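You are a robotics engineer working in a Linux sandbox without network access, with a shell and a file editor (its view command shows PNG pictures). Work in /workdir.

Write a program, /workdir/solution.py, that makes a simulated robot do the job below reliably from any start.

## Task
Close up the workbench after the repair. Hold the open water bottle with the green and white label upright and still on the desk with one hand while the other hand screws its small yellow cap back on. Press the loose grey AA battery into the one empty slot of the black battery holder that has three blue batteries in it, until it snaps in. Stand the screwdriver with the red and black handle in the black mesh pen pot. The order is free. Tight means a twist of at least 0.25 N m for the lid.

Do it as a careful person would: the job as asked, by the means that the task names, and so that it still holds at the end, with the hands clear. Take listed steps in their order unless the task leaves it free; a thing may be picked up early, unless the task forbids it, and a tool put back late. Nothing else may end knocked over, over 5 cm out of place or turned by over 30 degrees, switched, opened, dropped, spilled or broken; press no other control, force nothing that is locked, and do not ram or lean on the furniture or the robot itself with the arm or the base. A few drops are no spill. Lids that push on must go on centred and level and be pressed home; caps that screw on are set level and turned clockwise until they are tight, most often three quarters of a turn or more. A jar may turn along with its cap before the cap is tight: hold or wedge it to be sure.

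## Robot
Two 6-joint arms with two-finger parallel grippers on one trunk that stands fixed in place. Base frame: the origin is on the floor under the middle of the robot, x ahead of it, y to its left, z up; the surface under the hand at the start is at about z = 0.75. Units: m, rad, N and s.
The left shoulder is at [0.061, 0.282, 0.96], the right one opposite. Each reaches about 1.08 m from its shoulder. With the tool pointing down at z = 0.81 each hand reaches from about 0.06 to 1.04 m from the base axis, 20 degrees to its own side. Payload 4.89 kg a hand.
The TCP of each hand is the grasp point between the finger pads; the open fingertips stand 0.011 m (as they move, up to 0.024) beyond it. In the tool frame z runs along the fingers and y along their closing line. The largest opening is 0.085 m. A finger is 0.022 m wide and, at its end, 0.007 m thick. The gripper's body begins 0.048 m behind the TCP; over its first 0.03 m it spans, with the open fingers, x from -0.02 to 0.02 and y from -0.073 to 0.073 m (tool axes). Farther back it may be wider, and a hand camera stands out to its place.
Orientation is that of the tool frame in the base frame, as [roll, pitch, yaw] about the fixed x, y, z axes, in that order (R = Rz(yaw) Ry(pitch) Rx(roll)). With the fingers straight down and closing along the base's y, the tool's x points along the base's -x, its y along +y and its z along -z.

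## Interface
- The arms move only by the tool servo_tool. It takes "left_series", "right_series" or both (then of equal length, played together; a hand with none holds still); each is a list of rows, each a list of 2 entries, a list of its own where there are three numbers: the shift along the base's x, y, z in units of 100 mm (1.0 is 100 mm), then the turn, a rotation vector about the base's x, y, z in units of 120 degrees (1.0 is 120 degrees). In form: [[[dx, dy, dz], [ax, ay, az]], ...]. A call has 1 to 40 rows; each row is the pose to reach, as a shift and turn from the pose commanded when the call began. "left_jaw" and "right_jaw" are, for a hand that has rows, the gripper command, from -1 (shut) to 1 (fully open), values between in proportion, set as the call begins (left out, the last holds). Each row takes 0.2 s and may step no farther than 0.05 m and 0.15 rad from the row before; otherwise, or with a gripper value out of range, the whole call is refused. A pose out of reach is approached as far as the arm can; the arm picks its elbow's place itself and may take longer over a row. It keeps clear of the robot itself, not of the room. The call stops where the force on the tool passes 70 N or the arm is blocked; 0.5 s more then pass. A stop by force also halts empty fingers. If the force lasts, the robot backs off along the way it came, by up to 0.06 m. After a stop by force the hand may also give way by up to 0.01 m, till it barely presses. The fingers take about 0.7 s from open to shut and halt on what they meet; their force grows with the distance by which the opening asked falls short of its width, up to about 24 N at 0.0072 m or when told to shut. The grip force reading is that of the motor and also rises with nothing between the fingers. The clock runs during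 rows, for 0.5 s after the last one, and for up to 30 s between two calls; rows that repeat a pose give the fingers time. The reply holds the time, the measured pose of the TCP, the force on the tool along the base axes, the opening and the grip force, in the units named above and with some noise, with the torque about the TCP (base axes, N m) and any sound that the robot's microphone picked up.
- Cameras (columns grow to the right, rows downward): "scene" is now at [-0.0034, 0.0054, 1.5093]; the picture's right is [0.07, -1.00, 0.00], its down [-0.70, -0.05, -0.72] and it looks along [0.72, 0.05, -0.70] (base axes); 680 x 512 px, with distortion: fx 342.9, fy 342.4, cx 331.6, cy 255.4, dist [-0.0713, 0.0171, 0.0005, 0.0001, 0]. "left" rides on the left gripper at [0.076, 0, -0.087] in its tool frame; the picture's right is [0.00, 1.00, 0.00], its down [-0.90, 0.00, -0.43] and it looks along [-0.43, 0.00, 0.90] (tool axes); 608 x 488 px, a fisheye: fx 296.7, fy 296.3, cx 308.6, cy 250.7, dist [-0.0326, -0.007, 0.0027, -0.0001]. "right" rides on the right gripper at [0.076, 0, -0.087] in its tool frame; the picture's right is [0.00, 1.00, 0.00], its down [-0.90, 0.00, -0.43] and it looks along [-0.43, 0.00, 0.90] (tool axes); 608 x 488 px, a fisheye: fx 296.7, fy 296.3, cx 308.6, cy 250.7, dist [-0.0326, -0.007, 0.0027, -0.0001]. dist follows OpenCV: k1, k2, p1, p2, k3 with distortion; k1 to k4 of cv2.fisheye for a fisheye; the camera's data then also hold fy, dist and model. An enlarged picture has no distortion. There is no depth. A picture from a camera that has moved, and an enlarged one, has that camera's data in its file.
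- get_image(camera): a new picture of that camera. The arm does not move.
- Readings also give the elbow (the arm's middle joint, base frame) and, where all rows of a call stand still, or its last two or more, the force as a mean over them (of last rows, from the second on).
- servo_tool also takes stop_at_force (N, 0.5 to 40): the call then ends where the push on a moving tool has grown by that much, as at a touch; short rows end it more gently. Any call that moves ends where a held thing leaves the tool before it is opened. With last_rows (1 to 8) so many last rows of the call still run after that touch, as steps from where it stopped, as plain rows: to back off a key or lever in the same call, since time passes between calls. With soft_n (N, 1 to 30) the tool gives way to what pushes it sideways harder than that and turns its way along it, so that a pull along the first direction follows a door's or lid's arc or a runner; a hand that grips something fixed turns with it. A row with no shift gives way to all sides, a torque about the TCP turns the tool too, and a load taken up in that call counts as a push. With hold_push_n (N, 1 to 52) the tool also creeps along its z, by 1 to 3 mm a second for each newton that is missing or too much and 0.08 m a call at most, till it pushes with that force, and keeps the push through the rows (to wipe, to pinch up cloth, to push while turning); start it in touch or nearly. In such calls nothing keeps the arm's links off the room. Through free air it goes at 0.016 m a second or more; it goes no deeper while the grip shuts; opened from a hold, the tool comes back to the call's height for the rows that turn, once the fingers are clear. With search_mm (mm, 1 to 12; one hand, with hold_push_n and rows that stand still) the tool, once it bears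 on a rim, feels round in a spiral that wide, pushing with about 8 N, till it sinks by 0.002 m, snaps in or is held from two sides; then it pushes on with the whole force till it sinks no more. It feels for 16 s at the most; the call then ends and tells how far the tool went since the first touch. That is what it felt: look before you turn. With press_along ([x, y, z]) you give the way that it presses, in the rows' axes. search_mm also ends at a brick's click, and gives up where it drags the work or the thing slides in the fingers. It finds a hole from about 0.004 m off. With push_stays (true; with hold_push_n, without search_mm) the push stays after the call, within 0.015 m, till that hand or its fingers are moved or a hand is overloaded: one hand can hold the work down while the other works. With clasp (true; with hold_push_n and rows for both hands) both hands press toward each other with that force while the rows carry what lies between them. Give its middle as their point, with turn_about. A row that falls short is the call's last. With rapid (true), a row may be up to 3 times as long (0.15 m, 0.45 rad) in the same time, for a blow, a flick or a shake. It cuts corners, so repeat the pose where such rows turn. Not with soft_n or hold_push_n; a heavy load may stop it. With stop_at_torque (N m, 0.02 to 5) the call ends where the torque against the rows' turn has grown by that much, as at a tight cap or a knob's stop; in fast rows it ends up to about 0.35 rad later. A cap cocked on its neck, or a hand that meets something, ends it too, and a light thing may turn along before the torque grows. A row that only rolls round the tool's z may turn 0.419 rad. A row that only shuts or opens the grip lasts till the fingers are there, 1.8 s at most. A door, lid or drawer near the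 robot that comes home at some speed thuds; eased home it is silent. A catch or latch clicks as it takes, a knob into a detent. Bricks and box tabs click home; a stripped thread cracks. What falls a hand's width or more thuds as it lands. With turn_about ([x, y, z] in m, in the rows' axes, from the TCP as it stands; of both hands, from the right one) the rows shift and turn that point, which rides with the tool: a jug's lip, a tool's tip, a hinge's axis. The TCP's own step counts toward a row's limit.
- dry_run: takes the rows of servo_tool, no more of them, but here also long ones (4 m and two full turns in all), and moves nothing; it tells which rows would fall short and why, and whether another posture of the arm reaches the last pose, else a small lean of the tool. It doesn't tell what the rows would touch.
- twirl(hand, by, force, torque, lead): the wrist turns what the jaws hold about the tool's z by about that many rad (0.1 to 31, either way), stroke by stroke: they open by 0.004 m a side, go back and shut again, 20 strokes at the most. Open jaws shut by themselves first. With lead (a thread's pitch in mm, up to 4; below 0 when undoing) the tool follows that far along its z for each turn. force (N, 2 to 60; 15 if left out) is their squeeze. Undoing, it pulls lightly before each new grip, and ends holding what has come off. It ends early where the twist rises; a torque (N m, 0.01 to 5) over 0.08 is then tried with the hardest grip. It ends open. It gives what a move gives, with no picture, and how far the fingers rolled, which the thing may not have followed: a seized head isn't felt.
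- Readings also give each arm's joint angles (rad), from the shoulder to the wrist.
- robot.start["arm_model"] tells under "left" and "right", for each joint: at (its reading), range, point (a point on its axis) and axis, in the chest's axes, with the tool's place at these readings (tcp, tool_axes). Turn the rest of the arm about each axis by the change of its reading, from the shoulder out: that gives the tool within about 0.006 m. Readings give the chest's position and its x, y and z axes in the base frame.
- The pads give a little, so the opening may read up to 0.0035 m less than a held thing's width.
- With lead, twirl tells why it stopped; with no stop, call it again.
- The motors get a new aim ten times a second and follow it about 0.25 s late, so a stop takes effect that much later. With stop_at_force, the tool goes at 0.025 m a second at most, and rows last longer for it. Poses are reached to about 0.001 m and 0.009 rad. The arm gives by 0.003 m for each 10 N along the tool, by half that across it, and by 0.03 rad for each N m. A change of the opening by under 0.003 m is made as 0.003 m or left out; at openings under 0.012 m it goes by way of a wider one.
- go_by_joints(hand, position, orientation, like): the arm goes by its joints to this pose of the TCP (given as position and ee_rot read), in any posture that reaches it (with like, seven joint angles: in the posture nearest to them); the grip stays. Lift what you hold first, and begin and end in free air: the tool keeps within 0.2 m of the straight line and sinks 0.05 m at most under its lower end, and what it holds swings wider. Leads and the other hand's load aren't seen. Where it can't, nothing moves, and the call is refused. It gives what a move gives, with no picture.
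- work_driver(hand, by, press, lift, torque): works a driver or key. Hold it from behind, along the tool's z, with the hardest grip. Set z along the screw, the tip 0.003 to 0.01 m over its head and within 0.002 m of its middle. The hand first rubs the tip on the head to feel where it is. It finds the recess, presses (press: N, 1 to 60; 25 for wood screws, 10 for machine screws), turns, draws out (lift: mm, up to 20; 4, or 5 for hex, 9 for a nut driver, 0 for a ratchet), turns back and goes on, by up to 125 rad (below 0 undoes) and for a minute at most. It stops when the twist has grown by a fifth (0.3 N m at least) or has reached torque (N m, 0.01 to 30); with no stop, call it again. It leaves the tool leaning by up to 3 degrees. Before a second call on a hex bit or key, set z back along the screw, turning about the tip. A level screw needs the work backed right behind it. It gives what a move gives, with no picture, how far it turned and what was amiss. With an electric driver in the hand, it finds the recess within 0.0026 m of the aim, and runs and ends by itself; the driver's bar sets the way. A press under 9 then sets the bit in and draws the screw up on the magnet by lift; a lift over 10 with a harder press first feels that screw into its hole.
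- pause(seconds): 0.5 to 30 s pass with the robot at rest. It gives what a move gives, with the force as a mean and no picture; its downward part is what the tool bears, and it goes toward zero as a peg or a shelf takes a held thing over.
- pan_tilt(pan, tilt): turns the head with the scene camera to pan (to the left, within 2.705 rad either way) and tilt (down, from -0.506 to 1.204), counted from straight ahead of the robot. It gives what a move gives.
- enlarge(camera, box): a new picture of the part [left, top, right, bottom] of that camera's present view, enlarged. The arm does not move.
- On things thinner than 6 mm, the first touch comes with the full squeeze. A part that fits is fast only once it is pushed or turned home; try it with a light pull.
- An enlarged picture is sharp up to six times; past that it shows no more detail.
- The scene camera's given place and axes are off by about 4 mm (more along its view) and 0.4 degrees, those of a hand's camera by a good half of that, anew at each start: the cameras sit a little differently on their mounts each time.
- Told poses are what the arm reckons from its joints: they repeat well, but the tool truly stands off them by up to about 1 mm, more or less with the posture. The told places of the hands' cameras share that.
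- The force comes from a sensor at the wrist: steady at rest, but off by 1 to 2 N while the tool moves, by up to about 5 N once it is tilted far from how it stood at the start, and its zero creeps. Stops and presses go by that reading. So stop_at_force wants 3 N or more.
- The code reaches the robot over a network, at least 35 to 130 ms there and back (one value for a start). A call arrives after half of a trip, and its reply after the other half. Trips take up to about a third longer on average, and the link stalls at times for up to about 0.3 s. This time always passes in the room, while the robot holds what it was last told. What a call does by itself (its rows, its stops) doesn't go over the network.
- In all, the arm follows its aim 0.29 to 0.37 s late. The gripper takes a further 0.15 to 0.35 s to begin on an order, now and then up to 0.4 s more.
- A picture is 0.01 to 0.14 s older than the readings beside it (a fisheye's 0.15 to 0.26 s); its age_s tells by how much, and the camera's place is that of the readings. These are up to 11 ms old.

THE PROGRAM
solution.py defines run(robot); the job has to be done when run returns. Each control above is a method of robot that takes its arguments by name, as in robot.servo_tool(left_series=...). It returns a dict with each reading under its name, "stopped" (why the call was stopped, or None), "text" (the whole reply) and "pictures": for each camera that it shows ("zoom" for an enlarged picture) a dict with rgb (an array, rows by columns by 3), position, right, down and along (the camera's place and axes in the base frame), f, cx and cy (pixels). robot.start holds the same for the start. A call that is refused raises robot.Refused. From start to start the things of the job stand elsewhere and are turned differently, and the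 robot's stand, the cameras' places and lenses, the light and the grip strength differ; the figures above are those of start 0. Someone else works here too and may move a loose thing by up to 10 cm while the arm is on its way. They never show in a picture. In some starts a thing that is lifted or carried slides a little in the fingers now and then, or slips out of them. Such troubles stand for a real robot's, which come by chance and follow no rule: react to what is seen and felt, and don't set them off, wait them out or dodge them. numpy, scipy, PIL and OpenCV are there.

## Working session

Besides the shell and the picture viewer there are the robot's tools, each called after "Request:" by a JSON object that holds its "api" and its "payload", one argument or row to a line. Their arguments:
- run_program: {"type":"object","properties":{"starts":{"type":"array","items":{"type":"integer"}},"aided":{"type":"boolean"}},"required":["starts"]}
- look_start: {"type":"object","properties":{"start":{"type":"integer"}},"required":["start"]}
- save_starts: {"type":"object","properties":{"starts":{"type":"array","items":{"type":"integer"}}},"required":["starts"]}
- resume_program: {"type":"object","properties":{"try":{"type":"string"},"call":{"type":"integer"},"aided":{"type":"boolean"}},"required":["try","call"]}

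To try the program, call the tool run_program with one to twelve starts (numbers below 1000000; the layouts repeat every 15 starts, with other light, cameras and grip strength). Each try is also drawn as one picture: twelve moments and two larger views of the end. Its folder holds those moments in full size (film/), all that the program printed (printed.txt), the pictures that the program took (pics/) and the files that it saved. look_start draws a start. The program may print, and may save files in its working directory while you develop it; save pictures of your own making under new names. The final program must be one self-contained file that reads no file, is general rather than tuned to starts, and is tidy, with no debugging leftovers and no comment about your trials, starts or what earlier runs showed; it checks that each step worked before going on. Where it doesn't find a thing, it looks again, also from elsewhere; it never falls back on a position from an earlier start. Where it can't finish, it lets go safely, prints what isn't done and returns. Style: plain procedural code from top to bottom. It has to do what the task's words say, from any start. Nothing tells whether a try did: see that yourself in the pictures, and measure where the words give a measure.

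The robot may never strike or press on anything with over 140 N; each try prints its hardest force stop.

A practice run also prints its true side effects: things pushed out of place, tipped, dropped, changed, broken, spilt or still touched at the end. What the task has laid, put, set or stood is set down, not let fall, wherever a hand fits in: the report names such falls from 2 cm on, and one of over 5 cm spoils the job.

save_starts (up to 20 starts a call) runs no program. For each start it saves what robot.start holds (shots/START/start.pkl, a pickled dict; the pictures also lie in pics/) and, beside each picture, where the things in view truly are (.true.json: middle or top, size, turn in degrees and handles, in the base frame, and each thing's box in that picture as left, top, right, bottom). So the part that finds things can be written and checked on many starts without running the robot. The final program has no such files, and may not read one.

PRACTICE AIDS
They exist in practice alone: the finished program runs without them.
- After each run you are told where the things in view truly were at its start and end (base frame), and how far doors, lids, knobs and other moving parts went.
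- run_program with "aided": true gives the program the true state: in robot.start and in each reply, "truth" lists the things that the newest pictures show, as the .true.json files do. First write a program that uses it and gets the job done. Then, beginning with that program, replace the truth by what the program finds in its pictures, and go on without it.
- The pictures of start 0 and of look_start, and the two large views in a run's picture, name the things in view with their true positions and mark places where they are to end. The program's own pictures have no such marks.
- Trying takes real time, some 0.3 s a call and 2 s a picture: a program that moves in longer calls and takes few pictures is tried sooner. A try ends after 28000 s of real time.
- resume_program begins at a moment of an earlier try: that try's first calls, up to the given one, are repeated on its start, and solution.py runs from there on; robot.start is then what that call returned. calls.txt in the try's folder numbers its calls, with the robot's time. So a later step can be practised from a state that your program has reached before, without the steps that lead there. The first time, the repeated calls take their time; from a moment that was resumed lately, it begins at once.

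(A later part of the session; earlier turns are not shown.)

```bash
cd /workdir; ls runs | tail -30; ls runs/033_start143 runs/033_start143/pics | head -150; cat runs/033_start143/printed.txt
```

```text
027_start114
027_start115
027_start116
028_start105
029_start120
029_start121
029_start122
029_start124
029_start126
029_start127
029_start129
029_start130
029_start131
029_start132
030_start126
031_start0
031_start6
032_start105
033_start133
033_start134
033_start135
033_start136
033_start137
033_start138
033_start139
033_start140
033_start141
033_start142
033_start143
033_start144
runs/033_start143:
calls.txt
film
film.png
pics
printed.txt
solution.py

runs/033_start143/pics:
000_left.json
000_left.png
000_right.json
000_right.png
000_scene.json
000_scene.png
005_zoom.json
005_zoom.png
008_zoom.json
008_zoom.png
012_zoom.json
012_zoom.png
014_zoom.json
014_zoom.png
018_zoom.json
018_zoom.png
021_zoom.json
021_zoom.png
024_zoom.json
024_zoom.png
027_zoom.json
027_zoom.png
031_zoom.json
031_zoom.png
034_zoom.json
034_zoom.png
037_zoom.json
037_zoom.png
045_zoom.json
045_zoom.png
046_zoom.json
046_zoom.png
050_zoom.json
050_zoom.png
055_zoom.json
055_zoom.png
059_zoom.json
059_zoom.png
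063_zoom.json
063_zoom.png
069_zoom.json
069_zoom.png
070_zoom.json
070_zoom.png
074_zoom.json
074_zoom.png
079_zoom.json
079_zoom.png
081_zoom.json
081_zoom.png
084_zoom.json
084_zoom.png
085_zoom.json
085_zoom.png
091_zoom.json
091_zoom.png
093_zoom.json
093_zoom.png
099_zoom.json
099_zoom.png
104_zoom.json
104_zoom.png
110_zoom.json
110_zoom.png
111_zoom.json
111_zoom.png
120_zoom.json
120_zoom.png
121_zoom.json
121_zoom.png
124_zoom.json
124_zoom.png
163_zoom.json
163_zoom.png
167_zoom.json
167_zoom.png
178_zoom.json
178_zoom.png
182_zoom.json
182_zoom.png
186_zoom.json
186_zoom.png
188_zoom.json
188_zoom.png
189_zoom.json
189_zoom.png
193_zoom.json
193_zoom.png
194_zoom.json
194_zoom.png
202_zoom.json
202_zoom.png
204_zoom.json
204_zoom.png
206_zoom.json
206_zoom.png
210_zoom.json
210_zoom.png
212_zoom.json
212_zoom.png
215_zoom.json
215_zoom.png
219_zoom.json
219_zoom.png
221_zoom.json
221_zoom.png
223_zoom.json
223_zoom.png
225_zoom.json
225_zoom.png
227_zoom.json
227_zoom.png
229_zoom.json
229_zoom.png
232_zoom.json
232_zoom.png
236_zoom.json
236_zoom.png
238_zoom.json
238_zoom.png
242_zoom.json
242_zoom.png
245_zoom.json
245_zoom.png
247_zoom.json
247_zoom.png
250_zoom.json
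250_zoom.png
253_zoom.json
253_zoom.png
255_zoom.json
255_zoom.png
257_zoom.json
257_zoom.png
262_zoom.json
262_zoom.png
272_zoom.json
272_zoom.png
277_zoom.json
277_zoom.png
283_zoom.json
The cap went 2.7 mm down its thread and took a twist of 0.35 N m.
Could not yet fit the battery: the left hand was stopped: stopped in row 14 (left hand): the held thing left the tool; the commanded pose is now the measured one.
The battery was not found.
The screwdriver stands in the pot.
Could not yet fit the battery: the battery was not found.
Could not yet fit the battery: the battery is no longer there.
Could not yet fit the battery: the battery is no longer there.
Could not yet fit the battery: the battery is no longer there.
Not done: fit the battery.
```

```bash
cd /workdir; cat runs/033_start143/calls.txt | cut -c1-220
```

```text
1 4.2 s servo_tool
2 7.6 s servo_tool
3 9.8 s servo_tool
4 9.9 s enlarge
5 14.1 s servo_tool
6 14.2 s enlarge
7 19.1 s servo_tool
8 21.3 s servo_tool
9 21.4 s enlarge
10 25.6 s servo_tool
11 25.8 s enlarge
12 30.6 s servo_tool
13 32.9 s pan_tilt
14 33.0 s enlarge
15 37.3 s servo_tool
16 37.5 s enlarge
17 42.9 s servo_tool
18 43.0 s enlarge
19 49.4 s servo_tool
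20 49.6 s enlarge
21 54.8 s servo_tool
22 57.8 s servo_tool
23 57.9 s enlarge
24 63.5 s servo_tool
25 63.7 s enlarge
26 70.1 s servo_tool
27 70.2 s enlarge
28 74.2 s servo_tool
29 102.8 s servo_tool
30 104.4 s servo_tool
31 106.7 s servo_tool
32 111.7 s servo_tool
33 111.9 s enlarge
34 116.2 s enlarge
35 118.4 s servo_tool
36 119.8 s pan_tilt
37 119.9 s enlarge
38 123.0 s servo_tool
39 124.1 s servo_tool
40 125.3 s pan_tilt
41 125.4 s enlarge
42 128.4 s servo_tool
43 129.6 s servo_tool
44 130.8 s pan_tilt
45 130.9 s enlarge
46 134.1 s servo_tool
47 135.2 s pan_tilt
48 135.4 s enlarge
49 138.5 s servo_tool
50 139.7 s servo_tool
51 140.8 s servo_tool
52 142.0 s pan_tilt
53 142.1 s enlarge
54 142.4 s enlarge
55 144.1 s servo_tool
56 145.3 s servo_tool
57 146.4 s servo_tool
58 146.6 s enlarge
59 148.1 s servo_tool
60 149.5 s servo_tool
61 151.5 s servo_tool
62 151.6 s enlarge
63 153.4 s servo_tool
64 153.6 s enlarge
65 159.9 s servo_tool
66 160.1 s enlarge
67 163.6 s enlarge
68 166.8 s servo_tool
69 168.0 s servo_tool
70 174.4 s servo_tool
71 178.2 s servo_tool
72 178.4 s enlarge
73 179.6 s pan_tilt
74 179.7 s enlarge
75 182.4 s servo_tool
76 183.6 s servo_tool
77 184.8 s servo_tool
78 185.9 s pan_tilt
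79 186.1 s enlarge
80 188.7 s servo_tool
81 189.9 s servo_tool
82 191.1 s servo_tool
83 192.3 s pan_tilt
84 192.4 s enlarge
85 195.1 s servo_tool
86 196.3 s servo_tool
87 197.5 s servo_tool
88 198.6 s pan_tilt
89 198.7 s enlarge
90 199.0 s enlarge
91 202.8 s servo_tool
92 204.0 s servo_tool
93 205.3 s servo_tool
94 206.5 s servo_tool
95 208.3 s servo_tool
96 210.7 s servo_tool
97 213.3 s servo_tool
98 213.5 s enlarge
99 213.7 s enlarge
100 217.6 s servo_tool
101 217.7 s enlarge
102 220.4 s servo_tool
103 224.2 s servo_tool
104 225.8 s servo_tool
105 227.6 s servo_tool
106 228.9 s servo_tool
107 230.7 s servo_tool
108 232.2 s servo_tool
109 235.7 s servo_tool
110 236.9 s servo_tool
111 238.9 s servo_tool
112 240.5 s servo_tool
113 241.7 s servo_tool
114 242.8 s servo_tool
115 271.3 s twirl
116 273.1 s servo_tool
117 274.5 s servo_tool
118 275.8 s servo_tool
119 277.2 s servo_tool
120 278.6 s servo_tool
121 280.0 s servo_tool
122 281.6 s servo_tool
123 283.2 s servo_tool
124 285.4 s servo_tool
125 286.6 s servo_tool
126 291.0 s servo_tool
127 293.0 s servo_tool
128 298.8 s servo_tool
129 300.4 s servo_tool
130 302.0 s servo_tool
131 304.6 s servo_tool
132 311.0 s servo_tool
133 314.8 s servo_tool
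134 318.1 s servo_tool
135 318.3 s enlarge
136 324.9 s servo_tool
137 326.9 s servo_tool
138 331.3 s servo_tool
139 331.4 s enlarge
140 336.5 s servo_tool
141 339.4 s servo_tool
142 340.6 s servo_tool
143 341.8 s servo_tool
144 344.8 s servo_tool
145 345.9 s servo_tool
146 348.9 s servo_tool
147 350.1 s servo_tool
148 352.9 s servo_tool
149 353.1 s enlarge
150 355.1 s servo_tool
151 356.3 s servo_tool
152 356.4 s enlarge
153 358.2 s servo_tool
154 359.8 s servo_tool
155 361.4 s servo_tool
156 361.6 s enlarge
157 363.4 s servo_tool
158 363.5 s enlarge
159 365.0 s enlarge
160 371.5 s servo_tool
161 377.1 s servo_tool
162 377.2 s enlarge
163 378.2 s enlarge
164 383.1 s servo_tool
165 386.5 s servo_tool
166 392.9 s servo_tool
167 394.5 s servo_tool
168 396.1 s servo_tool
169 400.2 s servo_tool
170 400.4 s enlarge
171 403.4 s servo_tool
172 403.5 s enlarge
173 406.1 s servo_tool
174 406.3 s enlarge
175 412.7 s servo_tool
176 413.7 s servo_tool
177 416.7 s servo_tool
178 416.8 s enlarge
179 420.1 s servo_tool
180 420.2 s enlarge
181 423.9 s servo_tool
182 424.0 s enlarge
183 427.8 s servo_tool
184 452.1 s pan_tilt
185 452.3 s enlarge
186 453.7 s pan_tilt
187 453.9 s enlarge
188 455.4 s pan_tilt
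189 455.5 s enlarge
190 457.1 s pan_tilt
191 457.2 s enlarge
192 469.8 s servo_tool
193 469.9 s enlarge
194 474.4 s servo_tool
195 474.5 s enlarge
196 479.8 s servo_tool
197 479.9 s enlarge
198 486.3 s servo_tool
199 489.1 s servo_tool
200 492.1 s servo_tool
201 492.2 s enlarge
202 497.1 s servo_tool
203 497.2 s enlarge
204 503.7 s servo_tool
205 505.4 s servo_tool
206 505.6 s enlarge
207 511.0 s servo_tool
208 524.2 s servo_tool
209 524.4 s enlarge
210 530.0 s servo_tool
211 530.1 s enlarge
212 534.5 s servo_tool
213 534.7 s enlarge
214 539.9 s servo_tool
215 543.5 s servo_tool
216 543.6 s enlarge
217 549.2 s servo_tool
218 549.4 s enlarge
219 553.8 s servo_tool
220 553.9 s enlarge
221 556.9 s servo_tool
222 568.0 s servo_tool
223 572.4 s servo_tool
224 572.5 s enlarge
225 580.5 s servo_tool
226 583.4 s servo_tool
227 584.6 s servo_tool
228 585.8 s servo_tool
229 588.7 s servo_tool
230 589.9 s servo_tool
231 592.8 s servo_tool
232 595.7 s servo_tool
233 596.9 s servo_tool
234 597.0 s enlarge
235 600.4 s servo_tool
236 601.6 s servo_tool
237 602.8 s servo_tool
238 602.9 s enlarge
239 606.0 s servo_tool
240 607.2 s servo_tool
241 608.4 s servo_tool
242 609.8 s servo_tool
243 611.6 s servo_tool
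244 611.7 s enlarge
245 613.5 s servo_tool
246 613.6 s enlarge
247 621.1 s servo_tool
248 621.2 s enlarge
249 621.5 s enlarge
250 629.0 s servo_tool
251 635.4 s servo_tool
252 641.4 s servo_tool
253 641.6 s enlarge
254 644.3 s servo_tool
255 644.5 s enlarge
256 644.7 s enlarge
257 647.1 s pan_tilt
258 647.3 s enlarge
259 653.2 s servo_tool
260 653.3 s enlarge
261 653.6 s enlarge
262 655.4 s servo_tool
263 657.2 s servo_tool
264 659.2 s servo_tool
265 659.3 s enlarge
266 665.0 s servo_tool
267 667.9 s servo_tool
268 674.4 s servo_tool
269 679.9 s servo_tool
270 681.7 s servo_tool
271 683.3 s servo_tool
272 684.9 s servo_tool
273 689.1 s servo_tool
274 689.2 s enlarge
275 692.2 s servo_tool
276 692.4 s enlarge
277 695.0 s servo_tool
278 695.1 s enlarge
279 701.5 s servo_tool
280 702.5 s servo_tool
281 705.5 s servo_tool
282 705.6 s enlarge
283 708.8 s servo_tool
284 709.0 s enlarge
285 712.6 s servo_tool
286 712.7 s enlarge
287 716.5 s servo_tool
288 727.9 s pan_tilt
289 728.1 s enlarge
290 729.5 s pan_tilt
291 729.6 s enlarge
292 731.2 s pan_tilt
293 731.3 s enlarge
294 732.9 s pan_tilt
295 733.0 s enlarge
296 745.0 s servo_tool
297 745.1 s enlarge
298 749.5 s servo_tool
299 749.6 s enlarge
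300 754.9 s servo_tool
301 755.0 s enlarge
302 761.4 s servo_tool
303 764.2 s servo_tool
304 767.2 s servo_tool
305 767.3 s enlarge
306 772.4 s servo_tool
307 772.5 s enlarge
308 779.0 s servo_tool
309 780.7 s servo_tool
310 780.9 s enlarge
311 786.3 s servo_tool
312 796.5 s servo_tool
313 801.7 s servo_tool
314 801.8 s enlarge
315 803.2 s enlarge
316 803.8 s enlarge
317 810.2 s servo_tool
318 811.8 s servo_tool
319 816.0 s servo_tool
320 816.1 s enlarge
321 819.1 s servo_tool
322 819.2 s enlarge
323 821.8 s servo_tool
324 822.0 s enlarge
325 828.4 s servo_tool
326 829.4 s servo_tool
327 832.4 s servo_tool
328 832.5 s enlarge
329 835.7 s servo_tool
330 835.8 s enlarge
331 839.4 s servo_tool
332 839.6 s enlarge
333 843.4 s servo_tool
334 855.9 s pan_tilt
335 856.1 s enlarge
336 857.4 s pan_tilt
337 857.6 s enlarge
338 859.1 s pan_tilt
339 859.2 s enlarge
340 860.8 s pan_tilt
341 860.9 s enlarge
342 873.1 s servo_tool
343 873.2 s enlarge
344 877.6 s servo_tool
345 877.8 s enlarge
346 883.0 s servo_tool
347 883.1 s enlarge
348 889.6 s servo_tool
349 892.3 s servo_tool
350 895.3 s servo_tool
351 895.5 s enlarge
352 900.5 s servo_tool
353 900.7 s enlarge
354 907.1 s servo_tool
355 908.9 s servo_tool
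356 909.0 s enlarge
357 914.4 s servo_tool
358 924.8 s servo_tool
359 930.0 s servo_tool
360 930.1 s enlarge
361 931.8 s enlarge
362 932.4 s enlarge
363 938.9 s servo_tool
364 940.5 s servo_tool
365 944.7 s servo_tool
366 944.8 s enlarge
367 947.8 s servo_tool
368 948.0 s enlarge
369 950.6 s servo_tool
370 950.9 s enlarge
371 957.3 s servo_tool
372 958.3 s servo_tool
373 961.3 s servo_tool
374 961.4 s enlarge
375 964.6 s servo_tool
376 964.7 s enlarge
377 968.3 s servo_tool
378 968.5 s enlarge
379 972.3 s servo_tool
380 985.0 s pan_tilt
381 985.1 s enlarge
382 986.5 s pan_tilt
383 986.6 s enlarge
384 988.1 s pan_tilt
385 988.3 s enlarge
386 989.8 s pan_tilt
387 990.0 s enlarge
388 1001.9 s servo_tool
389 1002.0 s enlarge
390 1006.4 s servo_tool
391 1006.5 s enlarge
392 1011.8 s servo_tool
393 1011.9 s enlarge
394 1018.3 s servo_tool
395 1021.1 s servo_tool
396 1024.1 s servo_tool
397 1024.2 s enlarge
398 1029.3 s servo_tool
399 1029.4 s enlarge
400 1035.8 s servo_tool
401 1037.6 s servo_tool
402 1037.8 s enlarge
403 1043.2 s servo_tool
404 1053.0 s servo_tool
405 1058.2 s servo_tool
406 1058.3 s enlarge
407 1059.7 s enlarge
408 1060.3 s enlarge
409 1066.7 s servo_tool
410 1068.3 s servo_tool
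```

View /workdir/runs/033_start143/film.png

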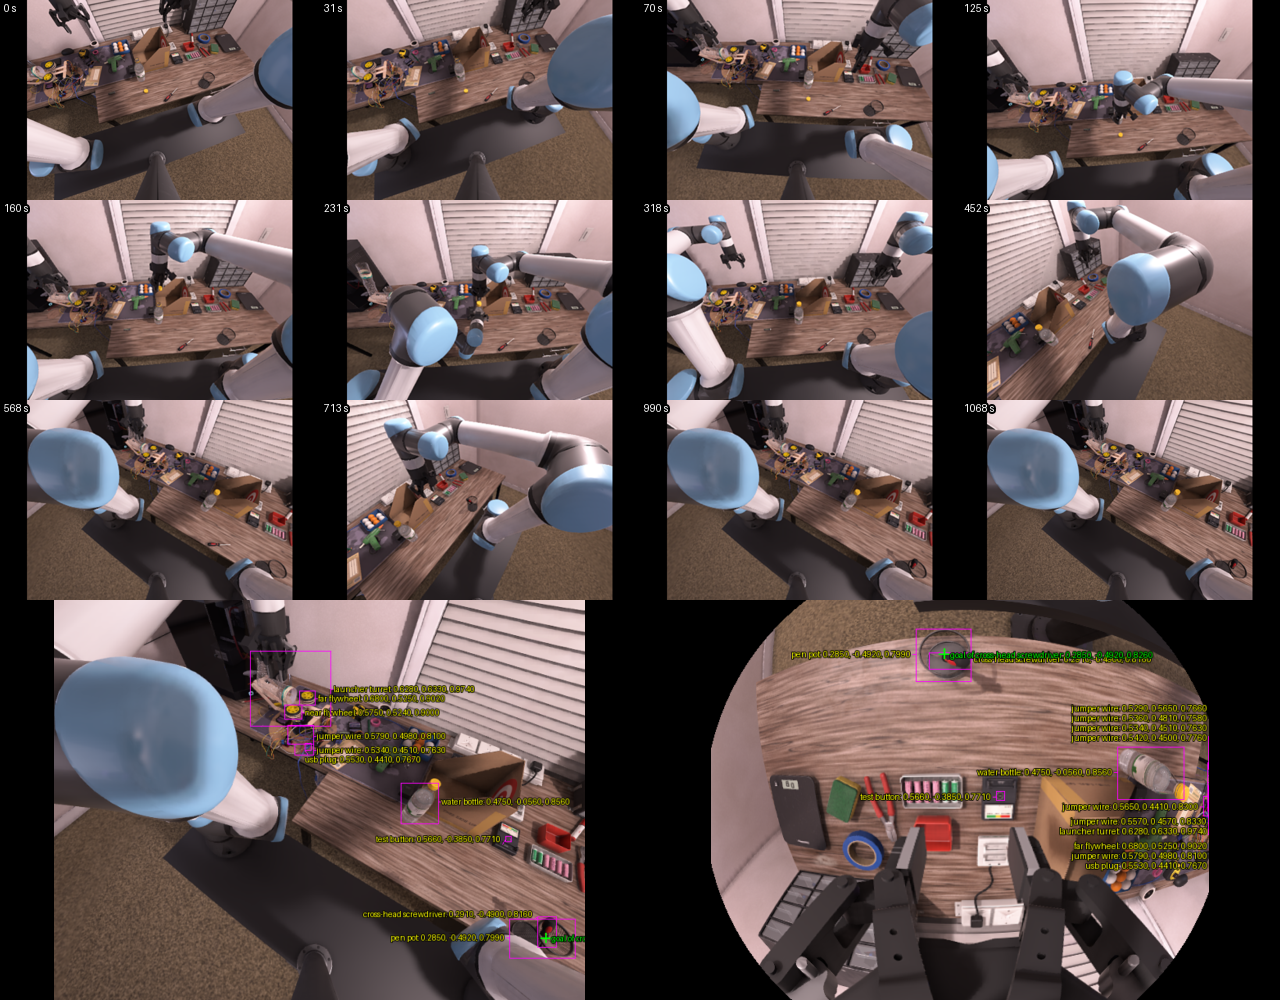

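```bash
cd /workdir; cat dev/p3_look.py
```

```text
# ---------------------------------------------------------------- looking round the desk

ANY_SIDE = np.radians(np.arange(0, 360, 20))
LOOK_HEIGHT = 0.36


def look_down(hand, spot, sides=ANY_SIDE):
    """Hold the hand high over a spot, or as near as it can, its camera toward one of these bearings; take a picture."""
    facing, options = pose(hand)[1][:, 0], []
    for aside in (0.0, 0.06, 0.12, 0.18):
        p = in_reach(hand, spot + vec(0, aside * SIDE[hand], 0), LOOK_HEIGHT)
        for frame in map(tool_frame, sides):
            cost = wrist_cost(hand, p, frame) + 0.002 * (1 - facing @ frame[:, 0]) + 0.3 * aside
            options.append((cost, [(p, frame)]))
    _, room, poses = choose(hand, options, FULL_OPENING, surroundings(hand))
    require(room > 0, f"the {hand} hand cannot get over the desk there")
    travel(hand, *poses[0])
    return hand_view(hand, at_height(spot, 0.0), 0.27)


def tour(x, ys, swings=(0.0,)):
    """Wide pictures from a row of places, each taken by the hand on that side; yields each with its place."""
    for hand in HANDS:
        mine = [y for y in ys if (y > np.mean(ys)) == (hand == "left")]
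        for index, y in enumerate(sorted(mine, key=lambda y: -y * SIDE[hand])):
            swing = swings[index % len(swings)] * SIDE[hand]
            yield look_down(hand, vec(x, y, 0), [np.pi + swing]), vec(x, y, 0)
        go_home(hand)


def map_desk(views):
    """From the bare wood: where the clutter begins, how far the free strip runs and where things can be laid."""
    grid = desk_grid()
    seen = np.sum([np.isfinite(sample(view, np.float32(view["rgb"][..., 1]), grid)) for view in views], axis=0)
    wooden = np.sum([np.linalg.norm(grain_hues(view) - WOOD, axis=2) < 0.1 for view in views], axis=0)
    wood = wooden / np.maximum(seen, 1)
    share = wood.sum(axis=0) / np.maximum((seen > 0).sum(axis=0), 250)
    fullest = np.convolve(share, np.ones(51), "same").argmax()
    require(share[fullest] > 0.3, "the desk was not found")
    bare = share > 0.45 * np.median(share[max(fullest - 25, 0):fullest + 26])
    front, end = fullest - np.argmin(bare[fullest::-1]), fullest + np.argmin(bare[fullest:]) - 2
    rows = np.flatnonzero(wood[:, front:end].mean(axis=1) > 0.4)
    require(len(rows) > 150 and end - front > 60, "the desk has no free stretch")
    state.update(back=grid[0, end, 0], strip=(grid[rows[0], 0, 1] + 0.14, grid[rows[-1], 0, 1] - 0.07),
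                 bare=grid[rows[0] + 30:rows[-1] - 30:17, front + 30:end - 25:15].reshape(-1, 3))


def best_finds(looks, names, reach=0.27):
    """Note the surest find of each thing in these views; gives the names of those not found."""
    sureness = dict.fromkeys(names, 1.0)
    for view, spot in looks:
        for name in names:
            if sureness[name] < 1.7:
                sure, thing = detect(view, name, spot, reach)
                if sure > sureness[name]:
                    sureness[name], things[name] = sure, thing
    return [name for name in names if sureness[name] == 1.0]


def strip_tour(depth, swings):
    return list(tour(state["back"] - depth, np.linspace(*state["strip"], 6), swings))


def search_further(names):
    """Look for things that the first tour missed: with the head, then along the strip's front and back."""
    if names:
        spots = [vec(state["back"] - 0.17, y, state["desk"]) for y in np.linspace(*state["strip"], 4)]
        names = best_finds([(head_view(spot, 0.22), spot) for spot in spots], names)
    for depth, swings in ((0.24, (0.7, -0.7)), (0.04, (-0.7, 0.7))):
        if names:
            names = best_finds(strip_tour(depth, swings), names)
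    for name in names:
        print(f"The {name} was not found.")


def survey():
    """Learn the cameras' casts and mounts, the desk's free strip and the places of the loose things."""
    first = [view for view, _ in tour(0.44, (0.40, 0.13, -0.13, -0.40))]
    for hand in HANDS:
        balance([view for view in first if view["camera"] == hand])
    map_desk(first)
    balance([head_view(vec(state["back"] - 0.17, 0.0, state["desk"]), 0.22)])
    looks = strip_tour(0.15, (0.0, 1.2, -1.2))
    for hand in HANDS:
        mine = [(view, spot) for view, spot in looks if view["camera"] == hand]
        views = [view for view in first if view["camera"] == hand] + [view for view, _ in mine]
        state["mount"][hand] = fit_mount(views, np.mean([spot for _, spot in mine], axis=0))
    looks = [(mounted(view, state["mount"][view["camera"]]), spot) for view, spot in looks]
    search_further(best_finds(looks, loose))


def find_holder():
    """Go over the clutter, row by row, till the holder shows."""
    for depth, swing in ((0.2, 0.0), (0.05, 0.6), (0.22, -0.6)):
        for look in tour(state["back"] + depth, (0.36, 0.12, -0.12, -0.36), (swing,)):
            if not best_finds([look], ["holder"]):
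                return go_home(look[0]["camera"])
    require(False, "the battery holder was not found")


def glance(view, name):
    """Bring a thing's place up to date if this wide picture shows it, there or moved; tells if it does."""
    for reach in (0.08 if name == "screwdriver" else 0.01, 0.14):  # both ends of its handle have to compete
        sure, thing = detect(view, name, things[name]["at"], reach)
        if sure > 1:
            things[name] = thing
            return True
    return False


def sight(hand, name):
    """Place a thing exactly, from where the hand is; tells if it was seen."""
    for wide_first in (False, True):
        if wide_first and not glance(hand_view(hand, things[name]["at"], 0.16), name):
            return False
        at, look = things[name]["at"], look_of(name, things[name]["axis"])
        sure, thing = detect(hand_view(hand, at, SPAN[look] + 0.02), name, at, 0.008, look)
        if sure > 0.7:
            things[name] = thing
            return True
    return False


def shows_hollow(hand):
    """Whether the cap, lying flat under the hand, has its open side up."""
    at = things["cap"]["at"]
    return matches(hand_view(hand, at, 0.04), "hollow", at, 0.005, 0.0004, [0.0])[0][0] > LEAST_FIT["hollow"]


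def has_moved(hand, name, by=0.008):
    """Whether a thing shows somewhere else than where it was last placed."""
    was = things[name]
    if sight(hand, name) and level_distance(was["at"], things[name]["at"]) > by:
        return True
    things[name] = was
    return False


def check_neighbours(hand, place):
    """Fail if the head sees that a tall thing near a pose of the hand has been moved; it reports each spot once."""
    for name in ("bottle", "pot"):
        if gap_to_posts(hand_balls(*place, FULL_OPENING), posts(set(things) - {name})) < 0.1:
            at = things[name]["at"]
            sure, thing = detect(head_view(at, 0.16), name, at, 0.12)
            if sure > 0.75 and all(level_distance(thing["at"], spot) > 0.025 for spot in [at] + state["reported"]):
                state["reported"].append(thing["at"])
                require(False, f"the {name} seems to have been moved")


def come_down(hand, place):
    """Lower the hand to a pose stage by stage, making sure that nothing tall has come into its way."""
    for stage in straight(pose(hand), place, 0.06):
        check_neighbours(hand, place)
        settle(hand, *stage)
    check_neighbours(hand, place)


def overlook(hand, name, sides=ANY_SIDE):
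    """Go high over a thing, and bring its place and those of its neighbours up to date."""
    require(name in things, f"the {name} was not found")
    for _ in range(3):
        spot = things[name]["at"]
        view = look_down(hand, spot, sides)
        for other in things:
            if other != name and other in loose and level_distance(things[other]["at"], spot) < 0.3:
                glance(view, other)
        require(glance(view, name) or sight(hand, name), f"the {name} is no longer there")
        if level_distance(things[name]["at"], spot) < 0.04:
            break


def watch(hand, name, busy=()):
    """Bring a hand to where its camera sees a thing, out of the way of the other arm's coming (busy) poses."""
    target, other, around = things[name]["at"], OTHER[hand], surroundings(hand)
    screen = np.vstack([around["other"]] + [body_balls(other, *place, FULL_OPENING) for place in busy])
    first = busy[-1] if busy else pose(other)
    _, coming = route(other, pose(other), first, FULL_OPENING, surroundings(other, alone=True), 0.05)
    around["other"] = np.vstack([screen] + [body_balls(other, *place, FULL_OPENING) for place in (coming or [])[::2]])
    options = []
    for side, way, distance in np.mgrid[2.1:4.3:1.05, 0:6.2:np.pi / 6, 0.06:0.37:0.06].reshape(3, -1).T:
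        p, frame = at_height(target + distance * heading(way), LOOK_HEIGHT), tool_frame(side)
        eye = p + frame @ LENS_PLACE
        across, down, along = (target - eye) @ frame @ LENS_AXES
        if abs(across) < along and abs(down) < 0.8 * along:
            line = np.c_[np.linspace(eye, target, 20), np.linspace(0, 0.045, 20)][3:-2]
            own = np.vstack([hand_balls(p, frame, reading(hand, "opening")), load_balls(hand, p, frame)])
            hidden = max(-gap_between(line, np.vstack([screen, own])), -gap_to_posts(line, posts([name])), 0)
            cost = wrist_cost(hand, p, frame) + 0.03 * level_distance(eye, target) + 0.6 * hidden
            options.append((cost, [(p, frame)]))
    _, room, poses = choose(hand, options, FULL_OPENING, around)
    require(room > 0, f"the {hand} hand has no place to watch the {name} from")
    travel(hand, *poses[0])
```

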